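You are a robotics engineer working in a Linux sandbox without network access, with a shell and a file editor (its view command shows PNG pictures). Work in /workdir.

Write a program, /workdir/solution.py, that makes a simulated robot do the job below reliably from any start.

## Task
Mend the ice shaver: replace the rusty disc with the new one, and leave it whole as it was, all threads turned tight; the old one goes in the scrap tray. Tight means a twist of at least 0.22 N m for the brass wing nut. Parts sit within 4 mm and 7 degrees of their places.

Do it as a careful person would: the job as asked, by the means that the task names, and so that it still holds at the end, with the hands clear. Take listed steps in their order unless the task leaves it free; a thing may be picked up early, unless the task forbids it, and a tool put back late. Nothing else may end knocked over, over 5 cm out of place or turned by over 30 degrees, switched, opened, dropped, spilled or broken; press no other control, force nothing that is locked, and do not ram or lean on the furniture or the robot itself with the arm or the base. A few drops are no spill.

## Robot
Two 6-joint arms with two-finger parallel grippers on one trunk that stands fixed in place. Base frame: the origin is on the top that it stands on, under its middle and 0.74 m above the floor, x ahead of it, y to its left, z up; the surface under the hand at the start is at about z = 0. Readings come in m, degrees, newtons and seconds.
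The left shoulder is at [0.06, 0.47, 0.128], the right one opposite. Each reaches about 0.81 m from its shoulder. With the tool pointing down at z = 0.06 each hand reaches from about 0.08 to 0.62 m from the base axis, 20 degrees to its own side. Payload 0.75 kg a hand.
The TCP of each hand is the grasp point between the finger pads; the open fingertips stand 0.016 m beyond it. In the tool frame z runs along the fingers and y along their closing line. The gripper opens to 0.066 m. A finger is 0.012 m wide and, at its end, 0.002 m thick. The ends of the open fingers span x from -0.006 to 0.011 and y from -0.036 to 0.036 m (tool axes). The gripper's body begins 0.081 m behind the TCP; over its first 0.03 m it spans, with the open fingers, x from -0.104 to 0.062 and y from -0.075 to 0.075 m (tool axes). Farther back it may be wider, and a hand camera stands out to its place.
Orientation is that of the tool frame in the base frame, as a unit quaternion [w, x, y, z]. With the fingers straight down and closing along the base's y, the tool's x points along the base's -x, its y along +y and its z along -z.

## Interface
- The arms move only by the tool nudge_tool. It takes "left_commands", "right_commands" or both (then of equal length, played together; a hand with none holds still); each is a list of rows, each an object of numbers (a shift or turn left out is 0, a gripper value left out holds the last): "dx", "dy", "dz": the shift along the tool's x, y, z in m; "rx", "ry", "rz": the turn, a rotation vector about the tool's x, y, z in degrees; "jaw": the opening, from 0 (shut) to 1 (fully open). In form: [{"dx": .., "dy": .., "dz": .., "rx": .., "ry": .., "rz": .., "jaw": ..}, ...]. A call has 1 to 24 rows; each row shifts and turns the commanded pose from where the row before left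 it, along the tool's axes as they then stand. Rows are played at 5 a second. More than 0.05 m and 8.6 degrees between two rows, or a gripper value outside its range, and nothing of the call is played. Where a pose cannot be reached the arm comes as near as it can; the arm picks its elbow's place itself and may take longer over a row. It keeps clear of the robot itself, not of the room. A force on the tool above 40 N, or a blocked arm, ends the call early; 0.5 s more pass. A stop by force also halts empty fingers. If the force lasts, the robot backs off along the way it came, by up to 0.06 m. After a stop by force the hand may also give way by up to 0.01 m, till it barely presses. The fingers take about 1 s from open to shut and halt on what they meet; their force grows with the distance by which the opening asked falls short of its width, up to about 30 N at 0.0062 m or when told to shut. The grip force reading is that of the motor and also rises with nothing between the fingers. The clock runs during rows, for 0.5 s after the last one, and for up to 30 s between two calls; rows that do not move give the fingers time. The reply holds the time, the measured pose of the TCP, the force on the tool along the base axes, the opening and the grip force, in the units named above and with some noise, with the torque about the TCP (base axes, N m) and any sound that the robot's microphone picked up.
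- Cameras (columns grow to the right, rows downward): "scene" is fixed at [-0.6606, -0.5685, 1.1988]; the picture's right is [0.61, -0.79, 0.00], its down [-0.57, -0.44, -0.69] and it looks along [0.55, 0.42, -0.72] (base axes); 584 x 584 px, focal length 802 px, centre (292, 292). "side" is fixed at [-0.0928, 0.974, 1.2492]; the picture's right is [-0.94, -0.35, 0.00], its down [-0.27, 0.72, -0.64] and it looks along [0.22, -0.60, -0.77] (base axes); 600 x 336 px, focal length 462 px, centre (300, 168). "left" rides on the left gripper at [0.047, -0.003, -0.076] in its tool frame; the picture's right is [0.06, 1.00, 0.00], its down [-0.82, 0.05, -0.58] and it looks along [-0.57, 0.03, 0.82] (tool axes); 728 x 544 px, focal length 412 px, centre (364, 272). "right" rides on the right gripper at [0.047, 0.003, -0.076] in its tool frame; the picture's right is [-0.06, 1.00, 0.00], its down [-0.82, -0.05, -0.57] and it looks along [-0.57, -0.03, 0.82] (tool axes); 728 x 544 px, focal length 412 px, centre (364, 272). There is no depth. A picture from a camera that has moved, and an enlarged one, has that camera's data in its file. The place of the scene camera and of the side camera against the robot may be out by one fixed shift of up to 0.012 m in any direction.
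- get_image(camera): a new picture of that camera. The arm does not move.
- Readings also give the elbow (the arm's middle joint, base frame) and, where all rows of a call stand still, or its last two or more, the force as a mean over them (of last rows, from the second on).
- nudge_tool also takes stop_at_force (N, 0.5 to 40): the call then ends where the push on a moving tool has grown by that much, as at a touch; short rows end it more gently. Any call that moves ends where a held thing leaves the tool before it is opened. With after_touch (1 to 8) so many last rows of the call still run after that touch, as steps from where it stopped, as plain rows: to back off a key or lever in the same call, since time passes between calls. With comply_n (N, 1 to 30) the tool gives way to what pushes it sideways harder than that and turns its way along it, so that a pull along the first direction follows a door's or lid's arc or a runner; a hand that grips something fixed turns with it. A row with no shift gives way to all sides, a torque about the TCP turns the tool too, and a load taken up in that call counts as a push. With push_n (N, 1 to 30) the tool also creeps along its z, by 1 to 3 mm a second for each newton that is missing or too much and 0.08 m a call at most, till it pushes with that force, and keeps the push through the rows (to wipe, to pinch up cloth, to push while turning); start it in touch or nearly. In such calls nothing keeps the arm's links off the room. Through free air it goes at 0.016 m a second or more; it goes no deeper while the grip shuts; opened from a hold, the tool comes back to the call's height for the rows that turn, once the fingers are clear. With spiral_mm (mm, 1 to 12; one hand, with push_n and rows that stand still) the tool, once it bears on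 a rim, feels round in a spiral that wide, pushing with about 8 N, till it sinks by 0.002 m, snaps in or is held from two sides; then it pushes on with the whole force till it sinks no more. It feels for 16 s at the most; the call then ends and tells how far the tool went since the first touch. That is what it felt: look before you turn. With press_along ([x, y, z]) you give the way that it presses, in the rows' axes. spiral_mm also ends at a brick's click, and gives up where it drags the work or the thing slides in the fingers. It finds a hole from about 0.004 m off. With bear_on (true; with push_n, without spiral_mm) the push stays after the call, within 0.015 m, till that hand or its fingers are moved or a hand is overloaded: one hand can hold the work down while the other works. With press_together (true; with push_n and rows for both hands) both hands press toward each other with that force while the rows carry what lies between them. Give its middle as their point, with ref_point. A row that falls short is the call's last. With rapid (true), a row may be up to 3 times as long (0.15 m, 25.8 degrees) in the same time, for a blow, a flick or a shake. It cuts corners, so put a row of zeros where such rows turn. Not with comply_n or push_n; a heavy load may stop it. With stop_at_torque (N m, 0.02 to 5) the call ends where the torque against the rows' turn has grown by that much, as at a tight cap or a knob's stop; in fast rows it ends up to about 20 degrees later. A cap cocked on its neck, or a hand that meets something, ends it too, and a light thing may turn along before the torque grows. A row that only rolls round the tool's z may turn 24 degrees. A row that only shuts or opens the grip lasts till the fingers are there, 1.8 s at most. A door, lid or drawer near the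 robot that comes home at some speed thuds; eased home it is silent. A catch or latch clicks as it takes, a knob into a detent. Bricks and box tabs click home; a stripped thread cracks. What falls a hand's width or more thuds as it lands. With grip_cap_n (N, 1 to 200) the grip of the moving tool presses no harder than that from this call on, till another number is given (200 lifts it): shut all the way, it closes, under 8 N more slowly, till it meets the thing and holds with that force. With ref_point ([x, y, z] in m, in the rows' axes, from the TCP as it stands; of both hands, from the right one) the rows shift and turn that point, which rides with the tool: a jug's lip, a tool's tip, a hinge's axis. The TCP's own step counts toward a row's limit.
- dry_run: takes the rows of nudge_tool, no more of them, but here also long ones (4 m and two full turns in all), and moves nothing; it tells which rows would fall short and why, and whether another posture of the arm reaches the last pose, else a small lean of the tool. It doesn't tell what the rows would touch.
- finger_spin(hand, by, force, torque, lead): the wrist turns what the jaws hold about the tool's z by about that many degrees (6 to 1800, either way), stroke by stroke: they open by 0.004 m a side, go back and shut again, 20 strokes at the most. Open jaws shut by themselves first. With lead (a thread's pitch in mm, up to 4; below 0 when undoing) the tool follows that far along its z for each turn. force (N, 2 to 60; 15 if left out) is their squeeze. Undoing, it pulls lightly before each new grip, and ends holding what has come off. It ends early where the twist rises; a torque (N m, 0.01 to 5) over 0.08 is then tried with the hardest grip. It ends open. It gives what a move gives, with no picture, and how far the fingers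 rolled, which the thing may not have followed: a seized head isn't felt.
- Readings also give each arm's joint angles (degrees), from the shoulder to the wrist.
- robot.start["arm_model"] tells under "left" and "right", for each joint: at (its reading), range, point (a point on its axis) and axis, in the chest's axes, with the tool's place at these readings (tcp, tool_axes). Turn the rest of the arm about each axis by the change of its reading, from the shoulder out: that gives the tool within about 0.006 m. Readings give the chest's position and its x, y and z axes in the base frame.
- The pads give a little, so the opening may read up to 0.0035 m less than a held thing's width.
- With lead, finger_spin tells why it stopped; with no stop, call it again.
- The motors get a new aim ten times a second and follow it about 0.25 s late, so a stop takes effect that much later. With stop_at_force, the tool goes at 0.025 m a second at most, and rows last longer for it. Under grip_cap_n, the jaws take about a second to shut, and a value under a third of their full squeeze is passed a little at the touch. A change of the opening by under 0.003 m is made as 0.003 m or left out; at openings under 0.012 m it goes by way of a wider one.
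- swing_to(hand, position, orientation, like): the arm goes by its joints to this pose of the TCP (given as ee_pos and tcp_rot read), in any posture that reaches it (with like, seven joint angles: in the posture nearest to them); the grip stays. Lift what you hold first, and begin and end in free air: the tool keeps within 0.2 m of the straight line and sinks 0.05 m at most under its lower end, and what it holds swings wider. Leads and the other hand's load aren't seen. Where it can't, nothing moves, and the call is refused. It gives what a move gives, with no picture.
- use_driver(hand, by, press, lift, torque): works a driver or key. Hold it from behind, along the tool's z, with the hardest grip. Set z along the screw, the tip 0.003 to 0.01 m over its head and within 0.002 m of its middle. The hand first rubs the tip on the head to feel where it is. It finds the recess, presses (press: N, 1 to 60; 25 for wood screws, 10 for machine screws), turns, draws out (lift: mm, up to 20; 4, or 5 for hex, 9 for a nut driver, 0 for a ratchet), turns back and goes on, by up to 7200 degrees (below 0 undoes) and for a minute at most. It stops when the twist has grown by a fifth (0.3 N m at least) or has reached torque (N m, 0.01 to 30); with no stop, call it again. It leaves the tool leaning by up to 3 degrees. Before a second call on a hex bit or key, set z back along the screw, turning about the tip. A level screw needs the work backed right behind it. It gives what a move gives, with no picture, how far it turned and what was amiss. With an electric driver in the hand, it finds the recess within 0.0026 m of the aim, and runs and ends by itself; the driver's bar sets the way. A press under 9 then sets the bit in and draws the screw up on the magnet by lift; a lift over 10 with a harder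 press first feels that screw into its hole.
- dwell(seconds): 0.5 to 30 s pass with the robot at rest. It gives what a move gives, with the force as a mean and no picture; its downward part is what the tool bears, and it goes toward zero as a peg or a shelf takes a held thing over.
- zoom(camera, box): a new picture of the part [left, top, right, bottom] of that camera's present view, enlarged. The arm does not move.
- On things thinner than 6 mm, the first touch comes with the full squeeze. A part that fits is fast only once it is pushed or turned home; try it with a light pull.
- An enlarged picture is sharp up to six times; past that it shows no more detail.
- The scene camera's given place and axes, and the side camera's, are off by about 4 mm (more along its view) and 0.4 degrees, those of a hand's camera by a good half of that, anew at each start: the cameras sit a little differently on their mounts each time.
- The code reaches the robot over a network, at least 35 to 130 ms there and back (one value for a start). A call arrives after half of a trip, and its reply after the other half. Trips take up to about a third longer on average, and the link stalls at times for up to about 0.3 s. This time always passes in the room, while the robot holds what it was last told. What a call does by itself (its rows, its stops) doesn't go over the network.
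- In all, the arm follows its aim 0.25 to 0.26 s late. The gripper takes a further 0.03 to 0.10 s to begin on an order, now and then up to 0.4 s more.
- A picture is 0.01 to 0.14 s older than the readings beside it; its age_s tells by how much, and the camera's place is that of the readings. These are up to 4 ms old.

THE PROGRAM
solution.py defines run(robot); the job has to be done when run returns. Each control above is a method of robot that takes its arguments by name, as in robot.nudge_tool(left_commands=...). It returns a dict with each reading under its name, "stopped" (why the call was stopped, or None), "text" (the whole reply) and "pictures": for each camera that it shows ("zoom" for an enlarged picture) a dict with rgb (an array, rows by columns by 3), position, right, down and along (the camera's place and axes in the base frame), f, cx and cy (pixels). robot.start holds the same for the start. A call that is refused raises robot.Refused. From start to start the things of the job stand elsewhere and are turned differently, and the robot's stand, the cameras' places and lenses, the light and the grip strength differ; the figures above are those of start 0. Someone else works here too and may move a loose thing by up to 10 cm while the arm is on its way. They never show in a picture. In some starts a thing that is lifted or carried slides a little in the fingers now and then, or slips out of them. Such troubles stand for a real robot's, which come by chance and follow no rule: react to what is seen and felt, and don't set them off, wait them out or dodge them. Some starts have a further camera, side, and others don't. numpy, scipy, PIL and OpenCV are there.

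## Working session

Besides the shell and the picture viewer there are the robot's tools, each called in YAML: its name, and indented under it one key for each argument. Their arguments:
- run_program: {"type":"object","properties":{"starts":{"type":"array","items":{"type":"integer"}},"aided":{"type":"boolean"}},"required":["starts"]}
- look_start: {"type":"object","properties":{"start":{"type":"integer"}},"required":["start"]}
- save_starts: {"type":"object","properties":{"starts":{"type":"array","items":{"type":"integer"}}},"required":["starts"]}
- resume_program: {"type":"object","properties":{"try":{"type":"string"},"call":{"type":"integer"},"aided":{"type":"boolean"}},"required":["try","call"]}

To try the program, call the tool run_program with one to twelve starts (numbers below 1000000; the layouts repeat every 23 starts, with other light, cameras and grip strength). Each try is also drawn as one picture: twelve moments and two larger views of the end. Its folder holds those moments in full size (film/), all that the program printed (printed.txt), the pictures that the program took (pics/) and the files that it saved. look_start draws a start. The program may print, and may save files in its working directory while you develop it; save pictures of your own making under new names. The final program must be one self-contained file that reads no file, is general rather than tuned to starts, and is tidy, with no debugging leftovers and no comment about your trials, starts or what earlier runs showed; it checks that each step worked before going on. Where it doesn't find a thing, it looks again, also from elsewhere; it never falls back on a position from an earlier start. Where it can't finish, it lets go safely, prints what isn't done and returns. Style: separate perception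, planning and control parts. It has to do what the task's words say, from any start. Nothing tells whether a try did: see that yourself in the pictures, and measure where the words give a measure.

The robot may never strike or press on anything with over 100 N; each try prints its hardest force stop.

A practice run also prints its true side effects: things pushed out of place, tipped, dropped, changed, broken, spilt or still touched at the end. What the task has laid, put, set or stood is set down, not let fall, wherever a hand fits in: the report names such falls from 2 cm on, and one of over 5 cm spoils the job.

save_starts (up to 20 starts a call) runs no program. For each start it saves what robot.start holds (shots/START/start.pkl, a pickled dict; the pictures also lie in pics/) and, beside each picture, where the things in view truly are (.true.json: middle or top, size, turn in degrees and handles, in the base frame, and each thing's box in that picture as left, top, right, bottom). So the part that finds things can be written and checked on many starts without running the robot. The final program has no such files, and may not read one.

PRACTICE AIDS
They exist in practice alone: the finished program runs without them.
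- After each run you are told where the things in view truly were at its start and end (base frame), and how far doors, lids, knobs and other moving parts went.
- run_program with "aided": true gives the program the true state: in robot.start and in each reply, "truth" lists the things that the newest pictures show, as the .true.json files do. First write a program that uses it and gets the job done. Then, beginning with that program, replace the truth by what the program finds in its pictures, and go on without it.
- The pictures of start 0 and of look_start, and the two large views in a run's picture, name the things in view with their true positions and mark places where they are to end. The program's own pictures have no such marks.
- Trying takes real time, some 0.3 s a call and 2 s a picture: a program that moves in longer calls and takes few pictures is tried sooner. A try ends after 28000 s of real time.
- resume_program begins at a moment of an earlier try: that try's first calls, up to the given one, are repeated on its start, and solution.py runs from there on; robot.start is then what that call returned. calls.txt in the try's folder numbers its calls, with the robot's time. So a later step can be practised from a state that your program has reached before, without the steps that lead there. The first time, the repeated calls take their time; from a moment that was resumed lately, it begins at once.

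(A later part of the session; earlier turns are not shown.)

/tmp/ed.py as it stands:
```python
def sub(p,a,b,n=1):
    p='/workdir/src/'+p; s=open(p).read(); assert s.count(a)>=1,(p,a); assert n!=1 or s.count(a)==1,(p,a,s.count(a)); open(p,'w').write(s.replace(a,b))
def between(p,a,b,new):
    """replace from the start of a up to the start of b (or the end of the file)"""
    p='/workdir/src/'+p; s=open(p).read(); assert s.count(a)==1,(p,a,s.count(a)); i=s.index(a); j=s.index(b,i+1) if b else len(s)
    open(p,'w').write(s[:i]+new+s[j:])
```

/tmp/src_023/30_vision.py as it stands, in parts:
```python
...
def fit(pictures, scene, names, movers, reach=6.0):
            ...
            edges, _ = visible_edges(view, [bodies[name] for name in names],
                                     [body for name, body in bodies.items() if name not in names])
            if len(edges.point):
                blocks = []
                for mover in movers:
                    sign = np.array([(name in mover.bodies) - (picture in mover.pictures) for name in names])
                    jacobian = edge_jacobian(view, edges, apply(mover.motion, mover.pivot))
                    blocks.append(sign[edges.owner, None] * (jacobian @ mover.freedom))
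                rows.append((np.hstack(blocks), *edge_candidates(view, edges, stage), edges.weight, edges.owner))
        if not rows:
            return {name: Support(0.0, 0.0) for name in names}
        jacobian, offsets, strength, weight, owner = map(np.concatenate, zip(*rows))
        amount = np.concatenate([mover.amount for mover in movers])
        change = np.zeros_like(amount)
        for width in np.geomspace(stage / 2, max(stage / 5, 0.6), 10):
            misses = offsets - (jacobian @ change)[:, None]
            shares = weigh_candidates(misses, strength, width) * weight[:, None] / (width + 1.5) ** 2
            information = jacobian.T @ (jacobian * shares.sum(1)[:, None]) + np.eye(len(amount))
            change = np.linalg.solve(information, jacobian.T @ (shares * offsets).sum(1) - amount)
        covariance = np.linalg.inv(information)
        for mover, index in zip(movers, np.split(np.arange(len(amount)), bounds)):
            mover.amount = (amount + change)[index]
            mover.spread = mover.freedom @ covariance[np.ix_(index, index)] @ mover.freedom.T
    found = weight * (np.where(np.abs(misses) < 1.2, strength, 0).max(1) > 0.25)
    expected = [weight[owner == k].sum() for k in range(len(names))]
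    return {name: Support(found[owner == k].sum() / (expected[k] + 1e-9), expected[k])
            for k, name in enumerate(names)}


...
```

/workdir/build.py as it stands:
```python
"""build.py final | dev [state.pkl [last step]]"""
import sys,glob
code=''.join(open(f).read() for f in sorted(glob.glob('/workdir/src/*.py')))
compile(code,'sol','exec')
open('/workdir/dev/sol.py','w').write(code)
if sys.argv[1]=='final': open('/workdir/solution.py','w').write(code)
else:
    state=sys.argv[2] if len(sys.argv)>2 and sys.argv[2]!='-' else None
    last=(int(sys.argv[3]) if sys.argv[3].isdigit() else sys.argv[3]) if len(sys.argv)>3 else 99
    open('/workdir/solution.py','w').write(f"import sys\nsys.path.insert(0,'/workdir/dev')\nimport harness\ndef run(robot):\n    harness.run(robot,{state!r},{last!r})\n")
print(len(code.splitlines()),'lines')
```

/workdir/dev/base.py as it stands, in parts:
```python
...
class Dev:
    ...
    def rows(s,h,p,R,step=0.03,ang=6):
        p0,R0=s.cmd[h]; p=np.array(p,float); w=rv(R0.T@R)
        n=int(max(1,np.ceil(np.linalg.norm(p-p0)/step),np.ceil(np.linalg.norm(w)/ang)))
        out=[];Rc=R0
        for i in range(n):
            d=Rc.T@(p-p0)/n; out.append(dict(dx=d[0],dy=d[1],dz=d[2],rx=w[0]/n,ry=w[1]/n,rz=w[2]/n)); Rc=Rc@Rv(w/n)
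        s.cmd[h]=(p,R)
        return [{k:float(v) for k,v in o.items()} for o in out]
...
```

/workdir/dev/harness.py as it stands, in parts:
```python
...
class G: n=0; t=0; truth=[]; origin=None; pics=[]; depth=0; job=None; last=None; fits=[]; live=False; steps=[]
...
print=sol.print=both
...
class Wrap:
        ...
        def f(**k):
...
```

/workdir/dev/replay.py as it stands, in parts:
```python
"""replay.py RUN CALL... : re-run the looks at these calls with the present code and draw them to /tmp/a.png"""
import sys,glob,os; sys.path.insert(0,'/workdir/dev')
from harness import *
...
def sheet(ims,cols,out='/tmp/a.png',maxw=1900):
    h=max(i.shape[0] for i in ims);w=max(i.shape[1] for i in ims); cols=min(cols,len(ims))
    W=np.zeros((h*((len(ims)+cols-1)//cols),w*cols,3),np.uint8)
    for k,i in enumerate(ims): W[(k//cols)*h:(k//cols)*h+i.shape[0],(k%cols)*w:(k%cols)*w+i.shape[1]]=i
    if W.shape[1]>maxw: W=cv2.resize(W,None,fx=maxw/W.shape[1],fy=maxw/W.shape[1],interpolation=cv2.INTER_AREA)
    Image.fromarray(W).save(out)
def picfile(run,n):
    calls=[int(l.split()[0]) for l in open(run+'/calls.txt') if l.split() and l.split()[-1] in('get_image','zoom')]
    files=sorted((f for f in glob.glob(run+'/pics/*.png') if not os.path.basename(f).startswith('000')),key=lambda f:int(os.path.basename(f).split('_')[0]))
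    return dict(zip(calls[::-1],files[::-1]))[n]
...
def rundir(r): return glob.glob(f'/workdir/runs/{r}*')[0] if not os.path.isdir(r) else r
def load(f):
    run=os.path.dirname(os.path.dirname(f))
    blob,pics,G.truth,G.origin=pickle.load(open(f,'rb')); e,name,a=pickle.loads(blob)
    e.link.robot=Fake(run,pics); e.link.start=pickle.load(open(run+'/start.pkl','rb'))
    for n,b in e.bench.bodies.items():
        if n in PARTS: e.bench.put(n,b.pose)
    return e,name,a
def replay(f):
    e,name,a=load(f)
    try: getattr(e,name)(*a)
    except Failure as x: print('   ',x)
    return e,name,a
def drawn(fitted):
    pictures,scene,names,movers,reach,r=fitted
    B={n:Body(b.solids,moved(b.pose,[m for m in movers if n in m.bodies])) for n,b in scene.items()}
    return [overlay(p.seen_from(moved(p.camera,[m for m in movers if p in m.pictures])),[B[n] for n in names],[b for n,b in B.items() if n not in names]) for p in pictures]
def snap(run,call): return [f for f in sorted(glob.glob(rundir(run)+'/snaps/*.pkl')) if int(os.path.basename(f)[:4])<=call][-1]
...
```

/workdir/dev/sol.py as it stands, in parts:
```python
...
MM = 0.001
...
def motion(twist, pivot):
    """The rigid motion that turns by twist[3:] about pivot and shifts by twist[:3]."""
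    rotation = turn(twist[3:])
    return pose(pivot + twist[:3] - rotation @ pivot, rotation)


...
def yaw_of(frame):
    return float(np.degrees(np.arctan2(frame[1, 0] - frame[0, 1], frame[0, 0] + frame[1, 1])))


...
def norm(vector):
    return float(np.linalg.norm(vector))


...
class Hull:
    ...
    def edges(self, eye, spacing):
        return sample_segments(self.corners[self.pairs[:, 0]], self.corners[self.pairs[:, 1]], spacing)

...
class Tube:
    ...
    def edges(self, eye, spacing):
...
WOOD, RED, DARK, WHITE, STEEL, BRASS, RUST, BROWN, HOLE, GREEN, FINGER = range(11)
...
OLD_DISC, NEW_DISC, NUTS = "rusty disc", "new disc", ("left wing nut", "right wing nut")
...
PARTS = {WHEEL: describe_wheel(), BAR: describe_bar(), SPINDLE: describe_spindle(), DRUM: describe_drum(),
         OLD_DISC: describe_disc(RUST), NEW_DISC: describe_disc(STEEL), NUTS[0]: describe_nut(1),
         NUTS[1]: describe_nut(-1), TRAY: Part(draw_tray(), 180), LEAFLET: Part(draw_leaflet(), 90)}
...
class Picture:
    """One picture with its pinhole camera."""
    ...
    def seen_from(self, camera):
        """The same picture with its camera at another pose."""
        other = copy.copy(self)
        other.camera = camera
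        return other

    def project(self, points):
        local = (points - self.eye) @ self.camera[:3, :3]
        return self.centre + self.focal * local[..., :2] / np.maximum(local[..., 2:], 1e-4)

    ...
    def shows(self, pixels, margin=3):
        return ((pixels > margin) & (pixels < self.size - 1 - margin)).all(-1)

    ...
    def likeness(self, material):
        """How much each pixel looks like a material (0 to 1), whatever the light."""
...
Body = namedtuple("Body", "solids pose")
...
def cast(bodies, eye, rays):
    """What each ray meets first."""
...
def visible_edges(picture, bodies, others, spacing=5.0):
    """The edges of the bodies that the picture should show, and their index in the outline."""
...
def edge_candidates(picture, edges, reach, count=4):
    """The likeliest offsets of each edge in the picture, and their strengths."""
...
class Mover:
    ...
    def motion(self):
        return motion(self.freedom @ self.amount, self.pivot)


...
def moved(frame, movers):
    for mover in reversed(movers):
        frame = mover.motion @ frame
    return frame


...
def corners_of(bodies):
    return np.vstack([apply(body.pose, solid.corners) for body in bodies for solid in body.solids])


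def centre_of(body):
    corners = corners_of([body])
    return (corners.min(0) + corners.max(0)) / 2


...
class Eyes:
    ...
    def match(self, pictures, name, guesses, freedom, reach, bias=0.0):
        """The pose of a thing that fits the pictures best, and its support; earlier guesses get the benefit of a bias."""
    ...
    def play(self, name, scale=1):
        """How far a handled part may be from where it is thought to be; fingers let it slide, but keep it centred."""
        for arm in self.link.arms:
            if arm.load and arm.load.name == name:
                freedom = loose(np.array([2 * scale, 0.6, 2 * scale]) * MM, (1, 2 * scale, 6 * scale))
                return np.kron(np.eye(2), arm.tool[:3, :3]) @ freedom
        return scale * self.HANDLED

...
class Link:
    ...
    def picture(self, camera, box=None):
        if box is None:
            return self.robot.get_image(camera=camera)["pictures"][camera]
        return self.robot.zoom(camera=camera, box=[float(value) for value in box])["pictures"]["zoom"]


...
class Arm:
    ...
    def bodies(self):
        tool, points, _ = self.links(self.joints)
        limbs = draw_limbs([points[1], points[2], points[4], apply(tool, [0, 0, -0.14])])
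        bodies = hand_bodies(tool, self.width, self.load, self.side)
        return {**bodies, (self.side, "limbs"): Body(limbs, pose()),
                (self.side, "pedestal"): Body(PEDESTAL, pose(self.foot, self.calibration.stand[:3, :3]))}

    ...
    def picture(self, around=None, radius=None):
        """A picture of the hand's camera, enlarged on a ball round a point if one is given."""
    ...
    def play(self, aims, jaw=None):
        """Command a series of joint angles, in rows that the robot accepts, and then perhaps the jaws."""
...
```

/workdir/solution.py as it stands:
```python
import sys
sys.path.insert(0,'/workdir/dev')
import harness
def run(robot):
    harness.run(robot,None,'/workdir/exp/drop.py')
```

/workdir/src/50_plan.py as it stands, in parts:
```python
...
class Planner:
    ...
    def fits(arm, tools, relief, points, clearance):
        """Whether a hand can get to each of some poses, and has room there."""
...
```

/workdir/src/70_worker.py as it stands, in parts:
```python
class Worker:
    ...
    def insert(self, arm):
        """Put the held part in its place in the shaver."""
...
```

```bash
cd /workdir && for s in 106 107 110 111 112 113; do echo "### $s"; tail -9 runs/028_start$s/log.txt | grep -v settle | cut -c1-290 | tail -6; done
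```

```text
### 106
  [ 191   316] roll -183 (-0.5 -77.7 188.7 h-137.9 t0.1) tw 0.01 lag 0.32 w 52.6 F[ 0.6 -3.6  0.5]
  [ 192   317] jaws 14.8 (-0.0 -77.9 188.7 h-137.8 t0.2) F[ 1.1 -7.1  2.5]
  [ 193   320] roll 183 (-0.3 -77.8 189.2 h44.9 t0.1) tw 0.00 lag -0.24 w 14.6 F[-0.9  4.5  0.3]
  [ 196   322] yields True (-0.2 -77.7 193.1 h45.1 t0.1) F[-0.9 10.5 -6.3]
  [ 199   324] measure l right wing nut FAIL (0.0 -77.2 181.5 y113.1 t0.1) true(0 -77 181 y114 t0) err(0.0 -0.2 0.7 y-1) grip (0.3 0.2 19.6 h-68.0 t0.1) dT [ 0.2  0.4 -0.0 -0.2 -0.1  0.1] dW [-0.0  0.2 -0.1] | 0.82 0.54 0.42 0.50 0.55 /174 1.1s
failed the right wing nut is not seen at the shaver
### 107
  [ 194   314] roll -183 (-0.6 -78.1 188.0 h-138.4 t0.3) tw -0.03 lag 0.13 w 52.5 F[ 0.7 -4.4  1.1]
  [ 195   316] jaws 14.8 (-0.7 -78.3 188.0 h-138.5 t0.4) F[-0.2  4.5  0.4]
  [ 196   319] roll 184 (0.0 -77.8 188.7 h45.0 t0.3) tw 0.02 lag -0.27 w 14.8 F[ 0.8  1.1 -0.5]
  [ 198   320] yields True (0.1 -77.9 191.5 h45.1 t0.3) F[-1.5  8.7 -5.7]
  [ 199   322] STOPPED stopped in row 5 (left hand): the held thing left the tool; the commanded pose is now the measured one | time_s: 322.3 / left_ee_pos: [0.1328, 0.0324, 0.2002] / left_tcp_rot: [-0.012, -0.365, 0.931, 0.027] / left_force: [-0.4, 4.5, -1.6] / left_wrist_torque: [-0.3, -
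failed stopped in row 5 (left hand): the held thing left the tool; the commanded pose is now the measured one
### 110
  [  94   189] measure l hand wheel  (-0.7 -1.3 212.7 y0.2 t1.5) true(-1 -2 211 y0 t2) err(0.2 0.2 -1.0 y0) grip (-0.0 -3.0 28.1 h-89.8 t0.2) dT [ 0.0 -0.0  0.1 -0.0  0.0  0.0] dW [-0.0 -0.2 -0.1] | frame 0.90/342 wheel 0.83/666 bar 0.89/228 spind 0.85/115 drum 0.98/290 disc 0.86/12 lnut 0
  [  95   189] check_load l hand wheel True (-0.7 -1.3 212.7 y0.1 t1.4) true(-1 -2 211 y0 t1) err(0.2 0.2 -1.0 y0) grip (-0.0 -3.0 28.1 h-89.8 t0.2) | wheel 0.85/501 0.3s
  [  95   189] parking (-131.1 130.3 -1.2 y-0.2 t0.0) 0.1s
  [  98   198] STOPPED stopped in row 4 (left hand): the held thing left the tool; the commanded pose is now the measured one | time_s: 197.9 / left_ee_pos: [0.0005, 0.2289, 0.0766] / left_tcp_rot: [-0.002, 0.705, 0.71, 0.001] / left_force: [0.3, -0.4, 0.6] / left_wrist_torque: [-0.01, 0.0
  [  98   198] travel l (-131.2 127.3 76.9 h-90.0 t0.2) 3 calls miss [-1.1 -1.2  0.1 -0.2  0.3 -0.2] 0.2s
failed stopped in row 4 (left hand): the held thing left the tool; the commanded pose is now the measured one
### 111
  [ 148   254] roll -183 (-0.4 -78.0 185.4 h-138.4 t0.5) tw -0.04 lag 0.34 w 52.6 F[-0.5  0.6 -2.4]
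  [ 149   255] jaws 14.8 (-0.2 -77.9 185.5 h-138.2 t0.4) F[-0.2  5.0 -0.7]
  [ 150   258] roll 183 (-0.0 -77.9 186.1 h44.3 t0.5) tw -0.06 lag -0.57 w 14.8 F[ 1.8 -7.1  2.0]
  [ 152   262] roll -183 (0.2 -78.2 186.2 h-138.4 t0.7) tw -0.00 lag 0.58 w 52.6 F[ 1.0 -6.3  3.0]
  [ 154   262] measure l right wing nut FAIL (0.0 -78.0 166.3 y112.3 t0.0) true(0 -78 165 y113 t0) err(0.0 0.0 1.5 y-1) dT [ 0.1  0.0 -0.5  0.1 -0.1  0.0] dW [ 0.1  0.2 -0.0] | 0.84 0.54 0.52 0.52 0.55 /165 0.9s
failed the right wing nut is not seen at the shaver
### 112
  [ 370   554] travel l (0.2 -2.8 233.2 h-90.0 t0.2) 4 calls miss [ 1.5  0.2  2.0 -0.7 -0.2  0.3] 0.1s
  [ 372   554] measure l press spindle  (-0.0 -0.1 91.9 y0.5 t0.3) true(0 0 92 y0 t0) err(-0.0 0.2 0.3 y1) dT [-0.1  0.1  0.2 -0.1 -0.0 -0.0] dW [-0.1  0.1 -0.1] | frame 0.91/528 spind 0.95/222 drum 1.00/401 disc 0.90/12 0.5s
  [ 378   559] feel_to True (0.2 -2.8 206.8 h-89.4 t0.4) F[  2.1 -12.0   3.3] lagz [ 0.3 -0.3 -0.4 -1.4] Fz [ 3.8  4.5  3.7  3.3] xy [-0.2  0.4]
  [ 381   562] jaws 7.5 (0.5 -2.3 202.7 h-89.4 t0.4) F[ 1.0 -2.5 -0.3]
  [ 382   565] STOPPED stopped in row 11 (left hand): the held thing left the tool; the commanded pose is now the measured one | time_s: 565.1 / left_ee_pos: [0.1305, 0.0432, 0.2247] / left_tcp_rot: [0.01, 0.681, 0.733, 0.005] / left_force: [0.7, 0.1, -1.1] / left_wrist_torque: [-0.12, -0.
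failed stopped in row 11 (left hand): the held thing left the tool; the commanded pose is now the measured one
### 113
  [ 346   568] travel l (-0.0 -2.8 233.2 h-89.5 t0.0) 3 calls miss [ 0.5  0.6  0.1 -0.1 -0.2  0.1] 0.1s
  [ 348   568] measure l press spindle  (0.1 -0.0 91.9 y1.6 t0.3) true(0 0 92 y0 t0) err(-0.0 0.2 0.4 y2) dT [-0.2  0.2  0.2 -0.0 -0.0  0.0] dW [-0.3  0.3 -0.2] | frame 0.84/521 spind 0.89/211 drum 0.99/388 disc 0.72/11 0.4s
  [ 353   573] feel_to True (0.0 -2.9 204.5 h-88.4 t0.2) F[ 0.9 -0.4  4.2] lagz [ 0.3  0.7  0.9] Fz [ 4.4  3.9  4.2] xy [-0.1  0.4]
  [ 356   576] jaws 7.3 (-0.4 -2.2 203.1 h-88.4 t0.2) F[-0.6  3.3 -0.5]
  [ 357   579] STOPPED stopped in row 10 (left hand): the held thing left the tool; the commanded pose is now the measured one | time_s: 579.4 / left_ee_pos: [0.0766, 0.0873, 0.2279] / left_tcp_rot: [0.022, 0.708, 0.706, -0.001] / left_force: [0.0, -2.4, 1.8] / left_wrist_torque: [0.26, 0.
failed stopped in row 10 (left hand): the held thing left the tool; the commanded pose is now the measured one
```

```bash
cd /workdir && python3 - <<'E'
import sys; sys.path.insert(0,'/workdir/dev')
from replay import *
ims=[]
for r,c in (('028_start106',199),('028_start111',154)):
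    e,name,a=replay(snap(r,c)); ims+=drawn(G.fits[0])
sheet(ims,2,maxw=1600)
E
```

```text
199:   [ 199     0] measure l right wing nut FAIL (0.0 -77.2 181.5 y113.1 t0.1) true(0 -77 181 y114 t0) err(0.0 -0.2 0.7 y-1) grip (0.3 0.2 19.6 h-68.0 t0.1) dT [ 0.2  0.4 -0.0 -0.2 -0.1  0.1] dW [-0.0  0.2 -0.1] | 0.82 0.54 0.42 0.50 0.55 /174 1.5s
199:     the right wing nut is not seen at the shaver
154:   [ 154     0] measure l right wing nut FAIL (0.0 -78.0 166.3 y112.3 t0.0) true(0 -78 165 y113 t0) err(0.0 0.0 1.5 y-1) dT [ 0.1  0.0 -0.5  0.1 -0.1  0.0] dW [ 0.1  0.2 -0.0] | 0.84 0.54 0.52 0.52 0.55 /165 1.2s
154:     the right wing nut is not seen at the shaver
```

View /tmp/a.png

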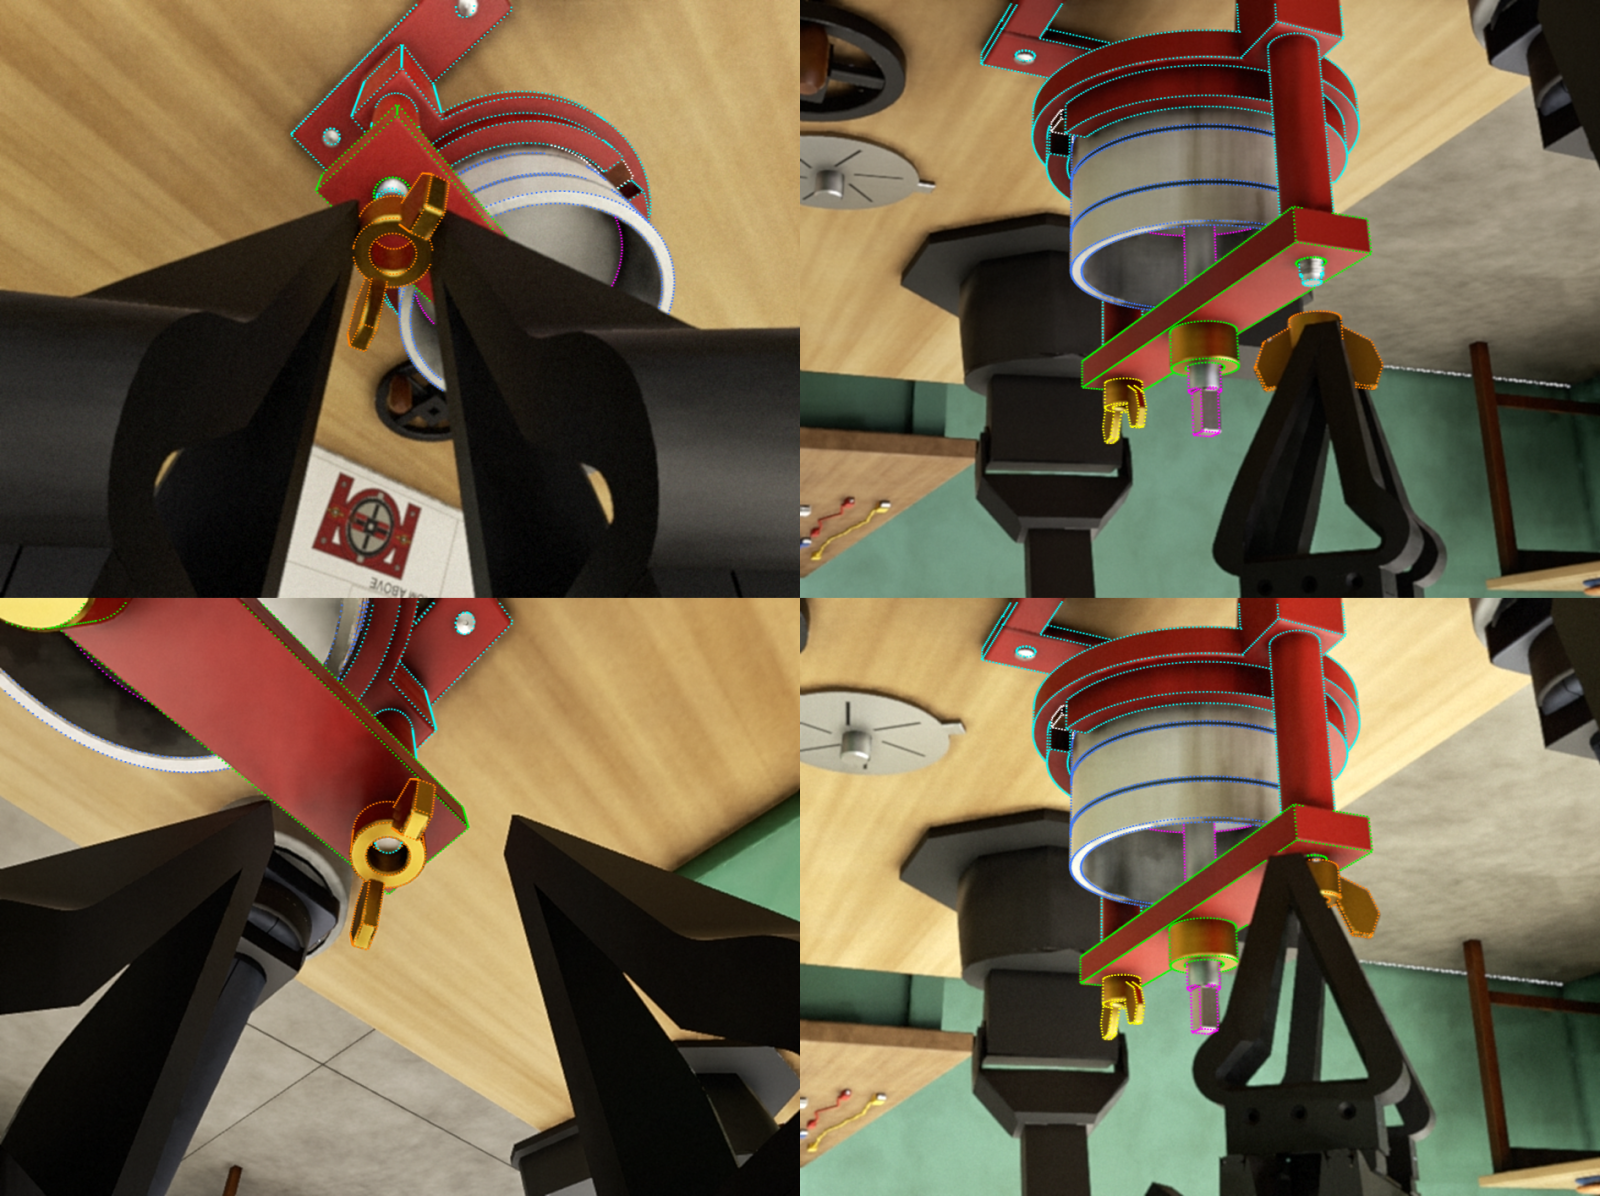

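```bash
cd /workdir && cat > /tmp/t2.py <<'E'
import sys,glob; sys.path.insert(0,'/workdir/dev')
from replay import *
import harness,sol
harness.log=lambda *a:None
from multiprocessing import Pool
def overlap(picture,body,others,detail=40):
    pixels=np.clip(picture.project(corners_of([body])),0,picture.size-1)
    low,high=pixels.min(0),pixels.max(0)
    ticks=np.linspace(1.2*low-0.2*high,1.2*high-0.2*low,detail)
    px=np.stack(np.meshgrid(*ticks.T),-1).reshape(-1,2); px=px[picture.shows(px,0)]
    if len(px)<20: return 0,0
    rays=picture.rays(px); own,rest=cast([body],picture.eye,rays),cast(others,picture.eye,rays)
    main=body.solids[0].material
    inside=(own.distance<rest.distance)&(own.material==main)
    alike={DARK:(DARK,FINGER,HOLE),STEEL:(STEEL,WHITE),WHITE:(STEEL,WHITE)}.get(main,(main,))
    outside=(own.distance>=rest.distance)&~np.isin(rest.material,alike)
    c,r=np.round(px).astype(int).T; seen=picture.likeness(main)[r,c]
    return seen[inside].sum(),inside.sum()+seen[outside].sum()
def iou(pics,e,name,P):
    sc=e.scene(); sc.pop(name,None)
    a,b=np.sum([overlap(p,Body(PARTS[name].solids,P),list(sc.values())) for p in pics],0); return a/(b+1e-9)
def one(f):
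    rng=np.random.default_rng(len(f)+int(f.split('/')[-1][:4]))
    try: e,kind,a=load(f)
    except Exception as x: return []
    e.turns={n:yaw_of(b.pose) for n,b in e.bench.bodies.items()}
    name=a[1] if len(a)>1 else a[0].load.name
    if name not in NUTS and rng.random()>.3: return []
    before=e.scene()[name].pose
    try: getattr(e,kind)(*a)
    except Failure: pass
    pictures,scene,names,movers,reach,r=G.fits[0]
    pics=[p.seen_from(moved(p.camera,[m for m in movers if p in m.pictures])) for p in pictures]
    P=e.scene()[name].pose; out=[]
    P,s=e.match(pics,name,[P],e.play(name),4)
    out.append((name,kind,1,s.share,s.count,iou(pics,e,name,P),f))
    for k in range(2):
        d=rng.normal(size=6); d[:3]*=rng.uniform(.008,.02)/norm(d[:3]); d[3:]*=(3,3,30)
        Q,s=e.match(pics,name,[motion(d,centre_of(Body(PARTS[name].solids,P)))@P],e.play(name),12)
        dist=np.linalg.norm((corners_of([Body(PARTS[name].solids,Q)])[:,None]-corners_of([Body(PARTS[name].solids,P)])),axis=2).min(1).mean()
        px=max(norm(p.project(centre_of(Body(PARTS[name].solids,Q)))-p.project(centre_of(Body(PARTS[name].solids,P)))) for p in pics)
        if px>12: out.append((name,kind,0,s.share,s.count,iou(pics,e,name,Q),f))
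    return out
if __name__=='__main__':
    fs=[f for r in('027_start14','027_start4','028_start106','028_start111','028_start107','028_start112','028_start113','028_start105','027_start17') for f in sorted(glob.glob(f'/workdir/runs/{r}/snaps/*.pkl')) if f.endswith(('measure.pkl','check_load.pkl','locate.pkl'))]
    print(len(fs))
    with Pool(2) as p: R=sum(p.map(one,fs,8),[])
    pickle.dump(R,open('/tmp/R.pkl','wb'))
E
cat > /tmp/t3.py <<'E'
import pickle,numpy as np
R=pickle.load(open('/tmp/R.pkl','rb'))
np.set_printoptions(precision=2,suppress=True,floatmode='fixed')
key=lambda r:r[0].split()[-1] if 'disc' not in r[0] else r[0]
for k in sorted({key(r) for r in R}):
    for good in (1,0):
        a=np.array([(r[3],r[5]) for r in R if key(r)==k and r[2]==good])
        q=(0,5,50) if good else (50,95,100)
        print('%-10s %d n=%3d share %s iou %s sum %s'%(k,good,len(a),np.percentile(a[:,0],q),np.percentile(a[:,1],q),np.percentile(a.mean(1),q)))
E
time timeout 570 python3 /tmp/t2.py; python3 /tmp/t3.py
```

```text
0: 475
bar        1 n= 20 share [0.85 0.85 0.89] iou [0.59 0.60 0.77] sum [0.75 0.75 0.82]
bar        0 n= 38 share [0.23 0.31 0.36] iou [0.29 0.43 0.53] sum [0.26 0.34 0.44]
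drum       1 n= 18 share [0.74 0.83 0.96] iou [0.24 0.25 0.53] sum [0.51 0.58 0.74]
drum       0 n= 35 share [0.31 0.43 0.45] iou [0.44 0.56 0.58] sum [0.37 0.48 0.50]
new disc   1 n=  4 share [0.85 0.86 0.90] iou [0.65 0.66 0.75] sum [0.77 0.78 0.82]
new disc   0 n=  7 share [0.22 0.28 0.29] iou [0.50 0.69 0.72] sum [0.36 0.47 0.47]
nut        1 n=180 share [0.30 0.72 0.82] iou [0.32 0.49 0.58] sum [0.31 0.63 0.71]
nut        0 n=350 share [0.35 0.54 0.67] iou [0.19 0.30 0.40] sum [0.27 0.40 0.48]
rusty disc 1 n= 19 share [0.77 0.80 0.86] iou [0.84 0.84 0.90] sum [0.84 0.84 0.89]
rusty disc 0 n= 36 share [0.30 0.43 0.46] iou [0.67 0.77 0.80] sum [0.49 0.56 0.60]
spindle    1 n= 22 share [0.80 0.82 0.91] iou [0.72 0.72 0.77] sum [0.76 0.78 0.84]
spindle    0 n= 35 share [0.23 0.60 0.68] iou [0.64 0.75 0.79] sum [0.43 0.65 0.69]
tray       1 n=  3 share [0.74 0.75 0.82] iou [0.29 0.29 0.29] sum [0.52 0.52 0.55]
tray       0 n=  4 share [0.30 0.34 0.34] iou [0.25 0.31 0.32] sum [0.25 0.31 0.33]
wheel      1 n= 20 share [0.79 0.80 0.85] iou [0.47 0.58 0.66] sum [0.69 0.72 0.75]
wheel      0 n= 38 share [0.31 0.39 0.47] iou [0.36 0.48 0.50] sum [0.33 0.40 0.49]
real	3m2.105s
user	5m55.230s
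sys	0m2.394s
```

```bash
cd /workdir && python3 - <<'E'
import sys; sys.path.insert(0,'/workdir/dev')
from replay import *
ims=[]
for r,c in (('028_start106',199),('028_start111',154)):
    e,name,a=replay(snap(r,c))
    pictures,scene,names,movers,reach,res=G.fits[-1]
    B={n:Body(b.solids,moved(b.pose,[m for m in movers if n in m.bodies])) for n,b in scene.items()}
    for p in pictures:
        ed,_=visible_edges(p,[B[names[0]]],[b for n,b in B.items() if n!=names[0]],3)
        off,st=edge_candidates(p,ed,4)
        px=p.project(ed.point); c0=px.mean(0).astype(int); S=5; H=80
        im=cv2.resize(p.rgb.astype(np.uint8)[c0[1]-H:c0[1]+H,c0[0]-H:c0[0]+H],None,fx=S,fy=S,interpolation=cv2.INTER_CUBIC)
        ok=(np.where(np.abs(off)<1.2,st,0).max(1)>.25); ok2=(np.where(np.abs(off)<2.2,st,0).max(1)>.25)
        print(np.average(ok,weights=ed.weight),np.average(ok2,weights=ed.weight),p.focal/norm(ed.point[0]-p.eye)/1000)
        for q,o,o2,w in zip((px-c0+H+.5)*S,ok,ok2,ed.weight): cv2.circle(im,tuple(q.astype(int)),2 if w>.5 else 1,(0,255,0) if o else (0,200,255) if o2 else (255,0,255),-1)
        ims.append(im)
sheet(ims,4,maxw=1900)
E
```

```text
199:   [ 199     0] measure l right wing nut FAIL (0.0 -77.2 181.5 y113.1 t0.1) true(0 -77 181 y114 t0) err(0.0 -0.2 0.7 y-1) grip (0.3 0.2 19.6 h-68.0 t0.1) dT [ 0.2  0.4 -0.0 -0.2 -0.1  0.1] dW [-0.0  0.2 -0.1] | 0.82 0.54 0.42 0.50 0.55 /174 1.7s
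199:     the right wing nut is not seen at the shaver
199: 0.6141797580820519 0.8434900721681576 4.158559573421168
199: 0.44193659058295187 0.6542722686039756 2.8383341937852777
154:   [ 154     0] measure l right wing nut FAIL (0.0 -78.0 166.3 y112.3 t0.0) true(0 -78 165 y113 t0) err(0.0 0.0 1.5 y-1) dT [ 0.1  0.0 -0.5  0.1 -0.1  0.0] dW [ 0.1  0.2 -0.0] | 0.84 0.54 0.52 0.52 0.55 /165 1.4s
154:     the right wing nut is not seen at the shaver
154: 0.5994584921050254 0.8079259315579804 3.7633032412613203
154: 0.3835038927712123 0.5640616827994238 2.819638234986115
```

View /tmp/a.png

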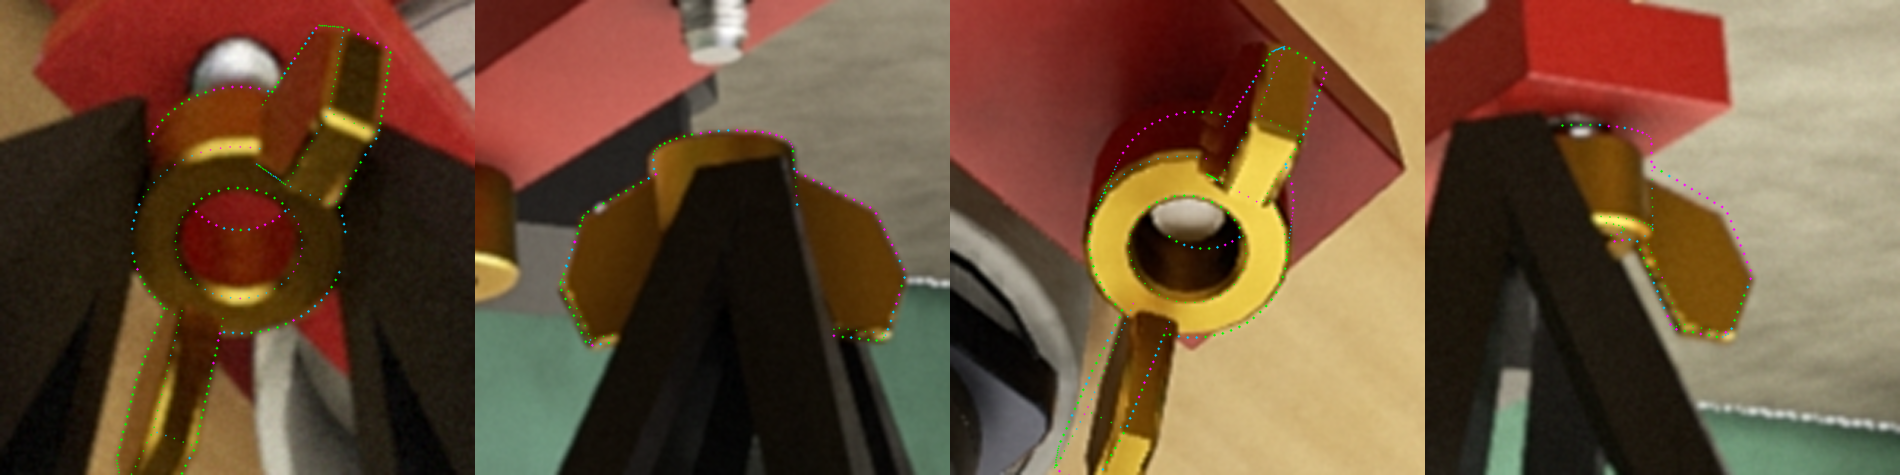

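```bash
cd /workdir && python3 - <<'E'
import sys; sys.path.insert(0,'/tmp')
from ed import *
sub('30_vision.py','''                rows.append((np.hstack(blocks), *edge_candidates(view, edges, stage), edges.weight, edges.owner))
''','''                leeway = np.hypot(1.1, 0.45 * MM * view.focal / np.linalg.norm(edges.point - view.eye, axis=1))
                rows.append((np.hstack(blocks), *edge_candidates(view, edges, stage), leeway, edges.weight, edges.owner))
''')
sub('30_vision.py','jacobian, offsets, strength, weight, owner = map','jacobian, offsets, strength, leeway, weight, owner = map')
sub('30_vision.py','np.abs(misses) < 1.2, strength','np.abs(misses) < leeway[:, None], strength')
E
python3 build.py dev; time timeout 570 python3 /tmp/t2.py; python3 /tmp/t3.py; python3 - <<'E'
import pickle
R=pickle.load(open('/tmp/R.pkl','rb'))
for r in sorted([r for r in R if 'nut' in r[0] and r[2]],key=lambda r:r[3])[:10]: print('%s %.2f %d %.2f'%(r[1],*r[3:6]),r[6][14:])
for r in sorted([r for r in R if 'nut' in r[0] and not r[2]],key=lambda r:-r[3])[:10]: print('F %s %.2f %d %.2f'%(r[1],*r[3:6]),r[6][14:])
E
```

```text
2264 lines
0: 475
bar        1 n= 20 share [0.88 0.91 0.95] iou [0.59 0.60 0.77] sum [0.77 0.77 0.86]
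bar        0 n= 38 share [0.30 0.39 0.43] iou [0.29 0.43 0.53] sum [0.30 0.38 0.48]
drum       1 n= 18 share [0.87 0.92 0.98] iou [0.24 0.25 0.53] sum [0.58 0.60 0.76]
drum       0 n= 35 share [0.40 0.52 0.59] iou [0.44 0.56 0.58] sum [0.41 0.52 0.55]
new disc   1 n=  4 share [0.93 0.93 0.95] iou [0.65 0.66 0.75] sum [0.79 0.80 0.85]
new disc   0 n=  7 share [0.25 0.31 0.32] iou [0.50 0.69 0.72] sum [0.38 0.48 0.49]
nut        1 n=180 share [0.72 0.81 0.92] iou [0.42 0.49 0.58] sum [0.63 0.68 0.75]
nut        0 n=350 share [0.46 0.68 0.81] iou [0.19 0.31 0.40] sum [0.32 0.47 0.55]
rusty disc 1 n= 19 share [0.91 0.92 0.96] iou [0.84 0.84 0.90] sum [0.90 0.90 0.93]
rusty disc 0 n= 36 share [0.40 0.56 0.57] iou [0.67 0.77 0.80] sum [0.53 0.64 0.64]
spindle    1 n= 22 share [0.83 0.85 0.94] iou [0.72 0.72 0.77] sum [0.78 0.80 0.85]
spindle    0 n= 35 share [0.26 0.65 0.73] iou [0.64 0.75 0.79] sum [0.46 0.68 0.71]
tray       1 n=  3 share [0.82 0.82 0.84] iou [0.29 0.29 0.29] sum [0.56 0.56 0.56]
tray       0 n=  4 share [0.35 0.40 0.41] iou [0.25 0.31 0.32] sum [0.29 0.33 0.34]
wheel      1 n= 20 share [0.85 0.89 0.94] iou [0.47 0.58 0.66] sum [0.70 0.75 0.79]
wheel      0 n= 38 share [0.41 0.48 0.56] iou [0.36 0.48 0.50] sum [0.38 0.44 0.53]
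measure 0.72 216 0.53 027_start17/snaps/0218_033_measure.pkl
measure 0.73 163 0.54 027_start17/snaps/1110_130_measure.pkl
measure 0.75 173 0.64 028_start106/snaps/0198_032_measure.pkl
measure 0.75 160 0.55 028_start111/snaps/0153_027_measure.pkl
measure 0.76 159 0.55 027_start14/snaps/1126_128_measure.pkl
measure 0.80 168 0.68 028_start106/snaps/0112_028_measure.pkl
measure 0.80 164 0.65 028_start111/snaps/0119_025_measure.pkl
measure 0.80 163 0.54 028_start105/snaps/0133_026_measure.pkl
measure 0.81 155 0.51 028_start111/snaps/0133_026_measure.pkl
measure 0.81 163 0.56 028_start106/snaps/0124_029_measure.pkl
F check_load 0.81 73 0.28 027_start17/snaps/0333_045_check_load.pkl
F check_load 0.80 51 0.15 028_start105/snaps/0348_038_check_load.pkl
F check_load 0.78 63 0.22 028_start112/snaps/0321_039_check_load.pkl
F check_load 0.76 63 0.26 027_start17/snaps/0204_032_check_load.pkl
F locate 0.74 88 0.26 027_start17/snaps/0261_039_locate.pkl
F check_load 0.73 70 0.24 028_start105/snaps/0233_030_check_load.pkl
F measure 0.72 91 0.12 027_start17/snaps/0817_112_measure.pkl
F check_load 0.72 67 0.16 028_start105/snaps/0348_038_check_load.pkl
F check_load 0.72 79 0.33 027_start14/snaps/0210_033_check_load.pkl
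F check_load 0.72 31 0.11 027_start17/snaps/0333_045_check_load.pkl
real	3m4.040s
user	5m59.948s
sys	0m1.831s
```

```bash
cd /workdir && python3 - <<'E'
import sys; sys.path.insert(0,'/workdir/dev')
from replay import *
import json
ims=[]
for r,calls,c in (('028_start103',(320,321,322),(23,171,8)),('028_start108',(207,208,209),(-14,-323,8)),('028_start102',(106,107,108),(42,-4,158)),('028_start104',(367,368,369),(1,14,146))):
    run=rundir(r); job,i,n,origin,start=pickle.load(open(sorted(glob.glob(run+'/dropped_*.pkl'),key=os.path.getmtime)[-1],'rb'))
    for n in calls:
        f=picfile(run,n); im=np.array(Image.open(f).convert('RGB')); d=json.load(open(f[:-4]+'.json'))
        if n==calls[0] and r.endswith('103'): print(d.keys())
        try: p=Picture({**d,'rgb':im})
        except Exception as x: print(d); raise
        q=p.project(np.array(c)/1000+origin); H=110 if c[2]<50 else 160
        pad=cv2.copyMakeBorder(im,400,400,400,400,cv2.BORDER_CONSTANT); q=np.clip(q,-200,900).astype(int)+400
        t=pad[q[1]-H:q[1]+H,q[0]-H:q[0]+H]
        ims.append(cv2.resize(t,(440,440),interpolation=cv2.INTER_CUBIC) if t.size else np.zeros((440,440,3),np.uint8))
sheet(ims,3,maxw=1200)
E
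```

```text
0: dict_keys(['position', 'right', 'down', 'along', 'f', 'cx', 'cy', 'age_s'])
```

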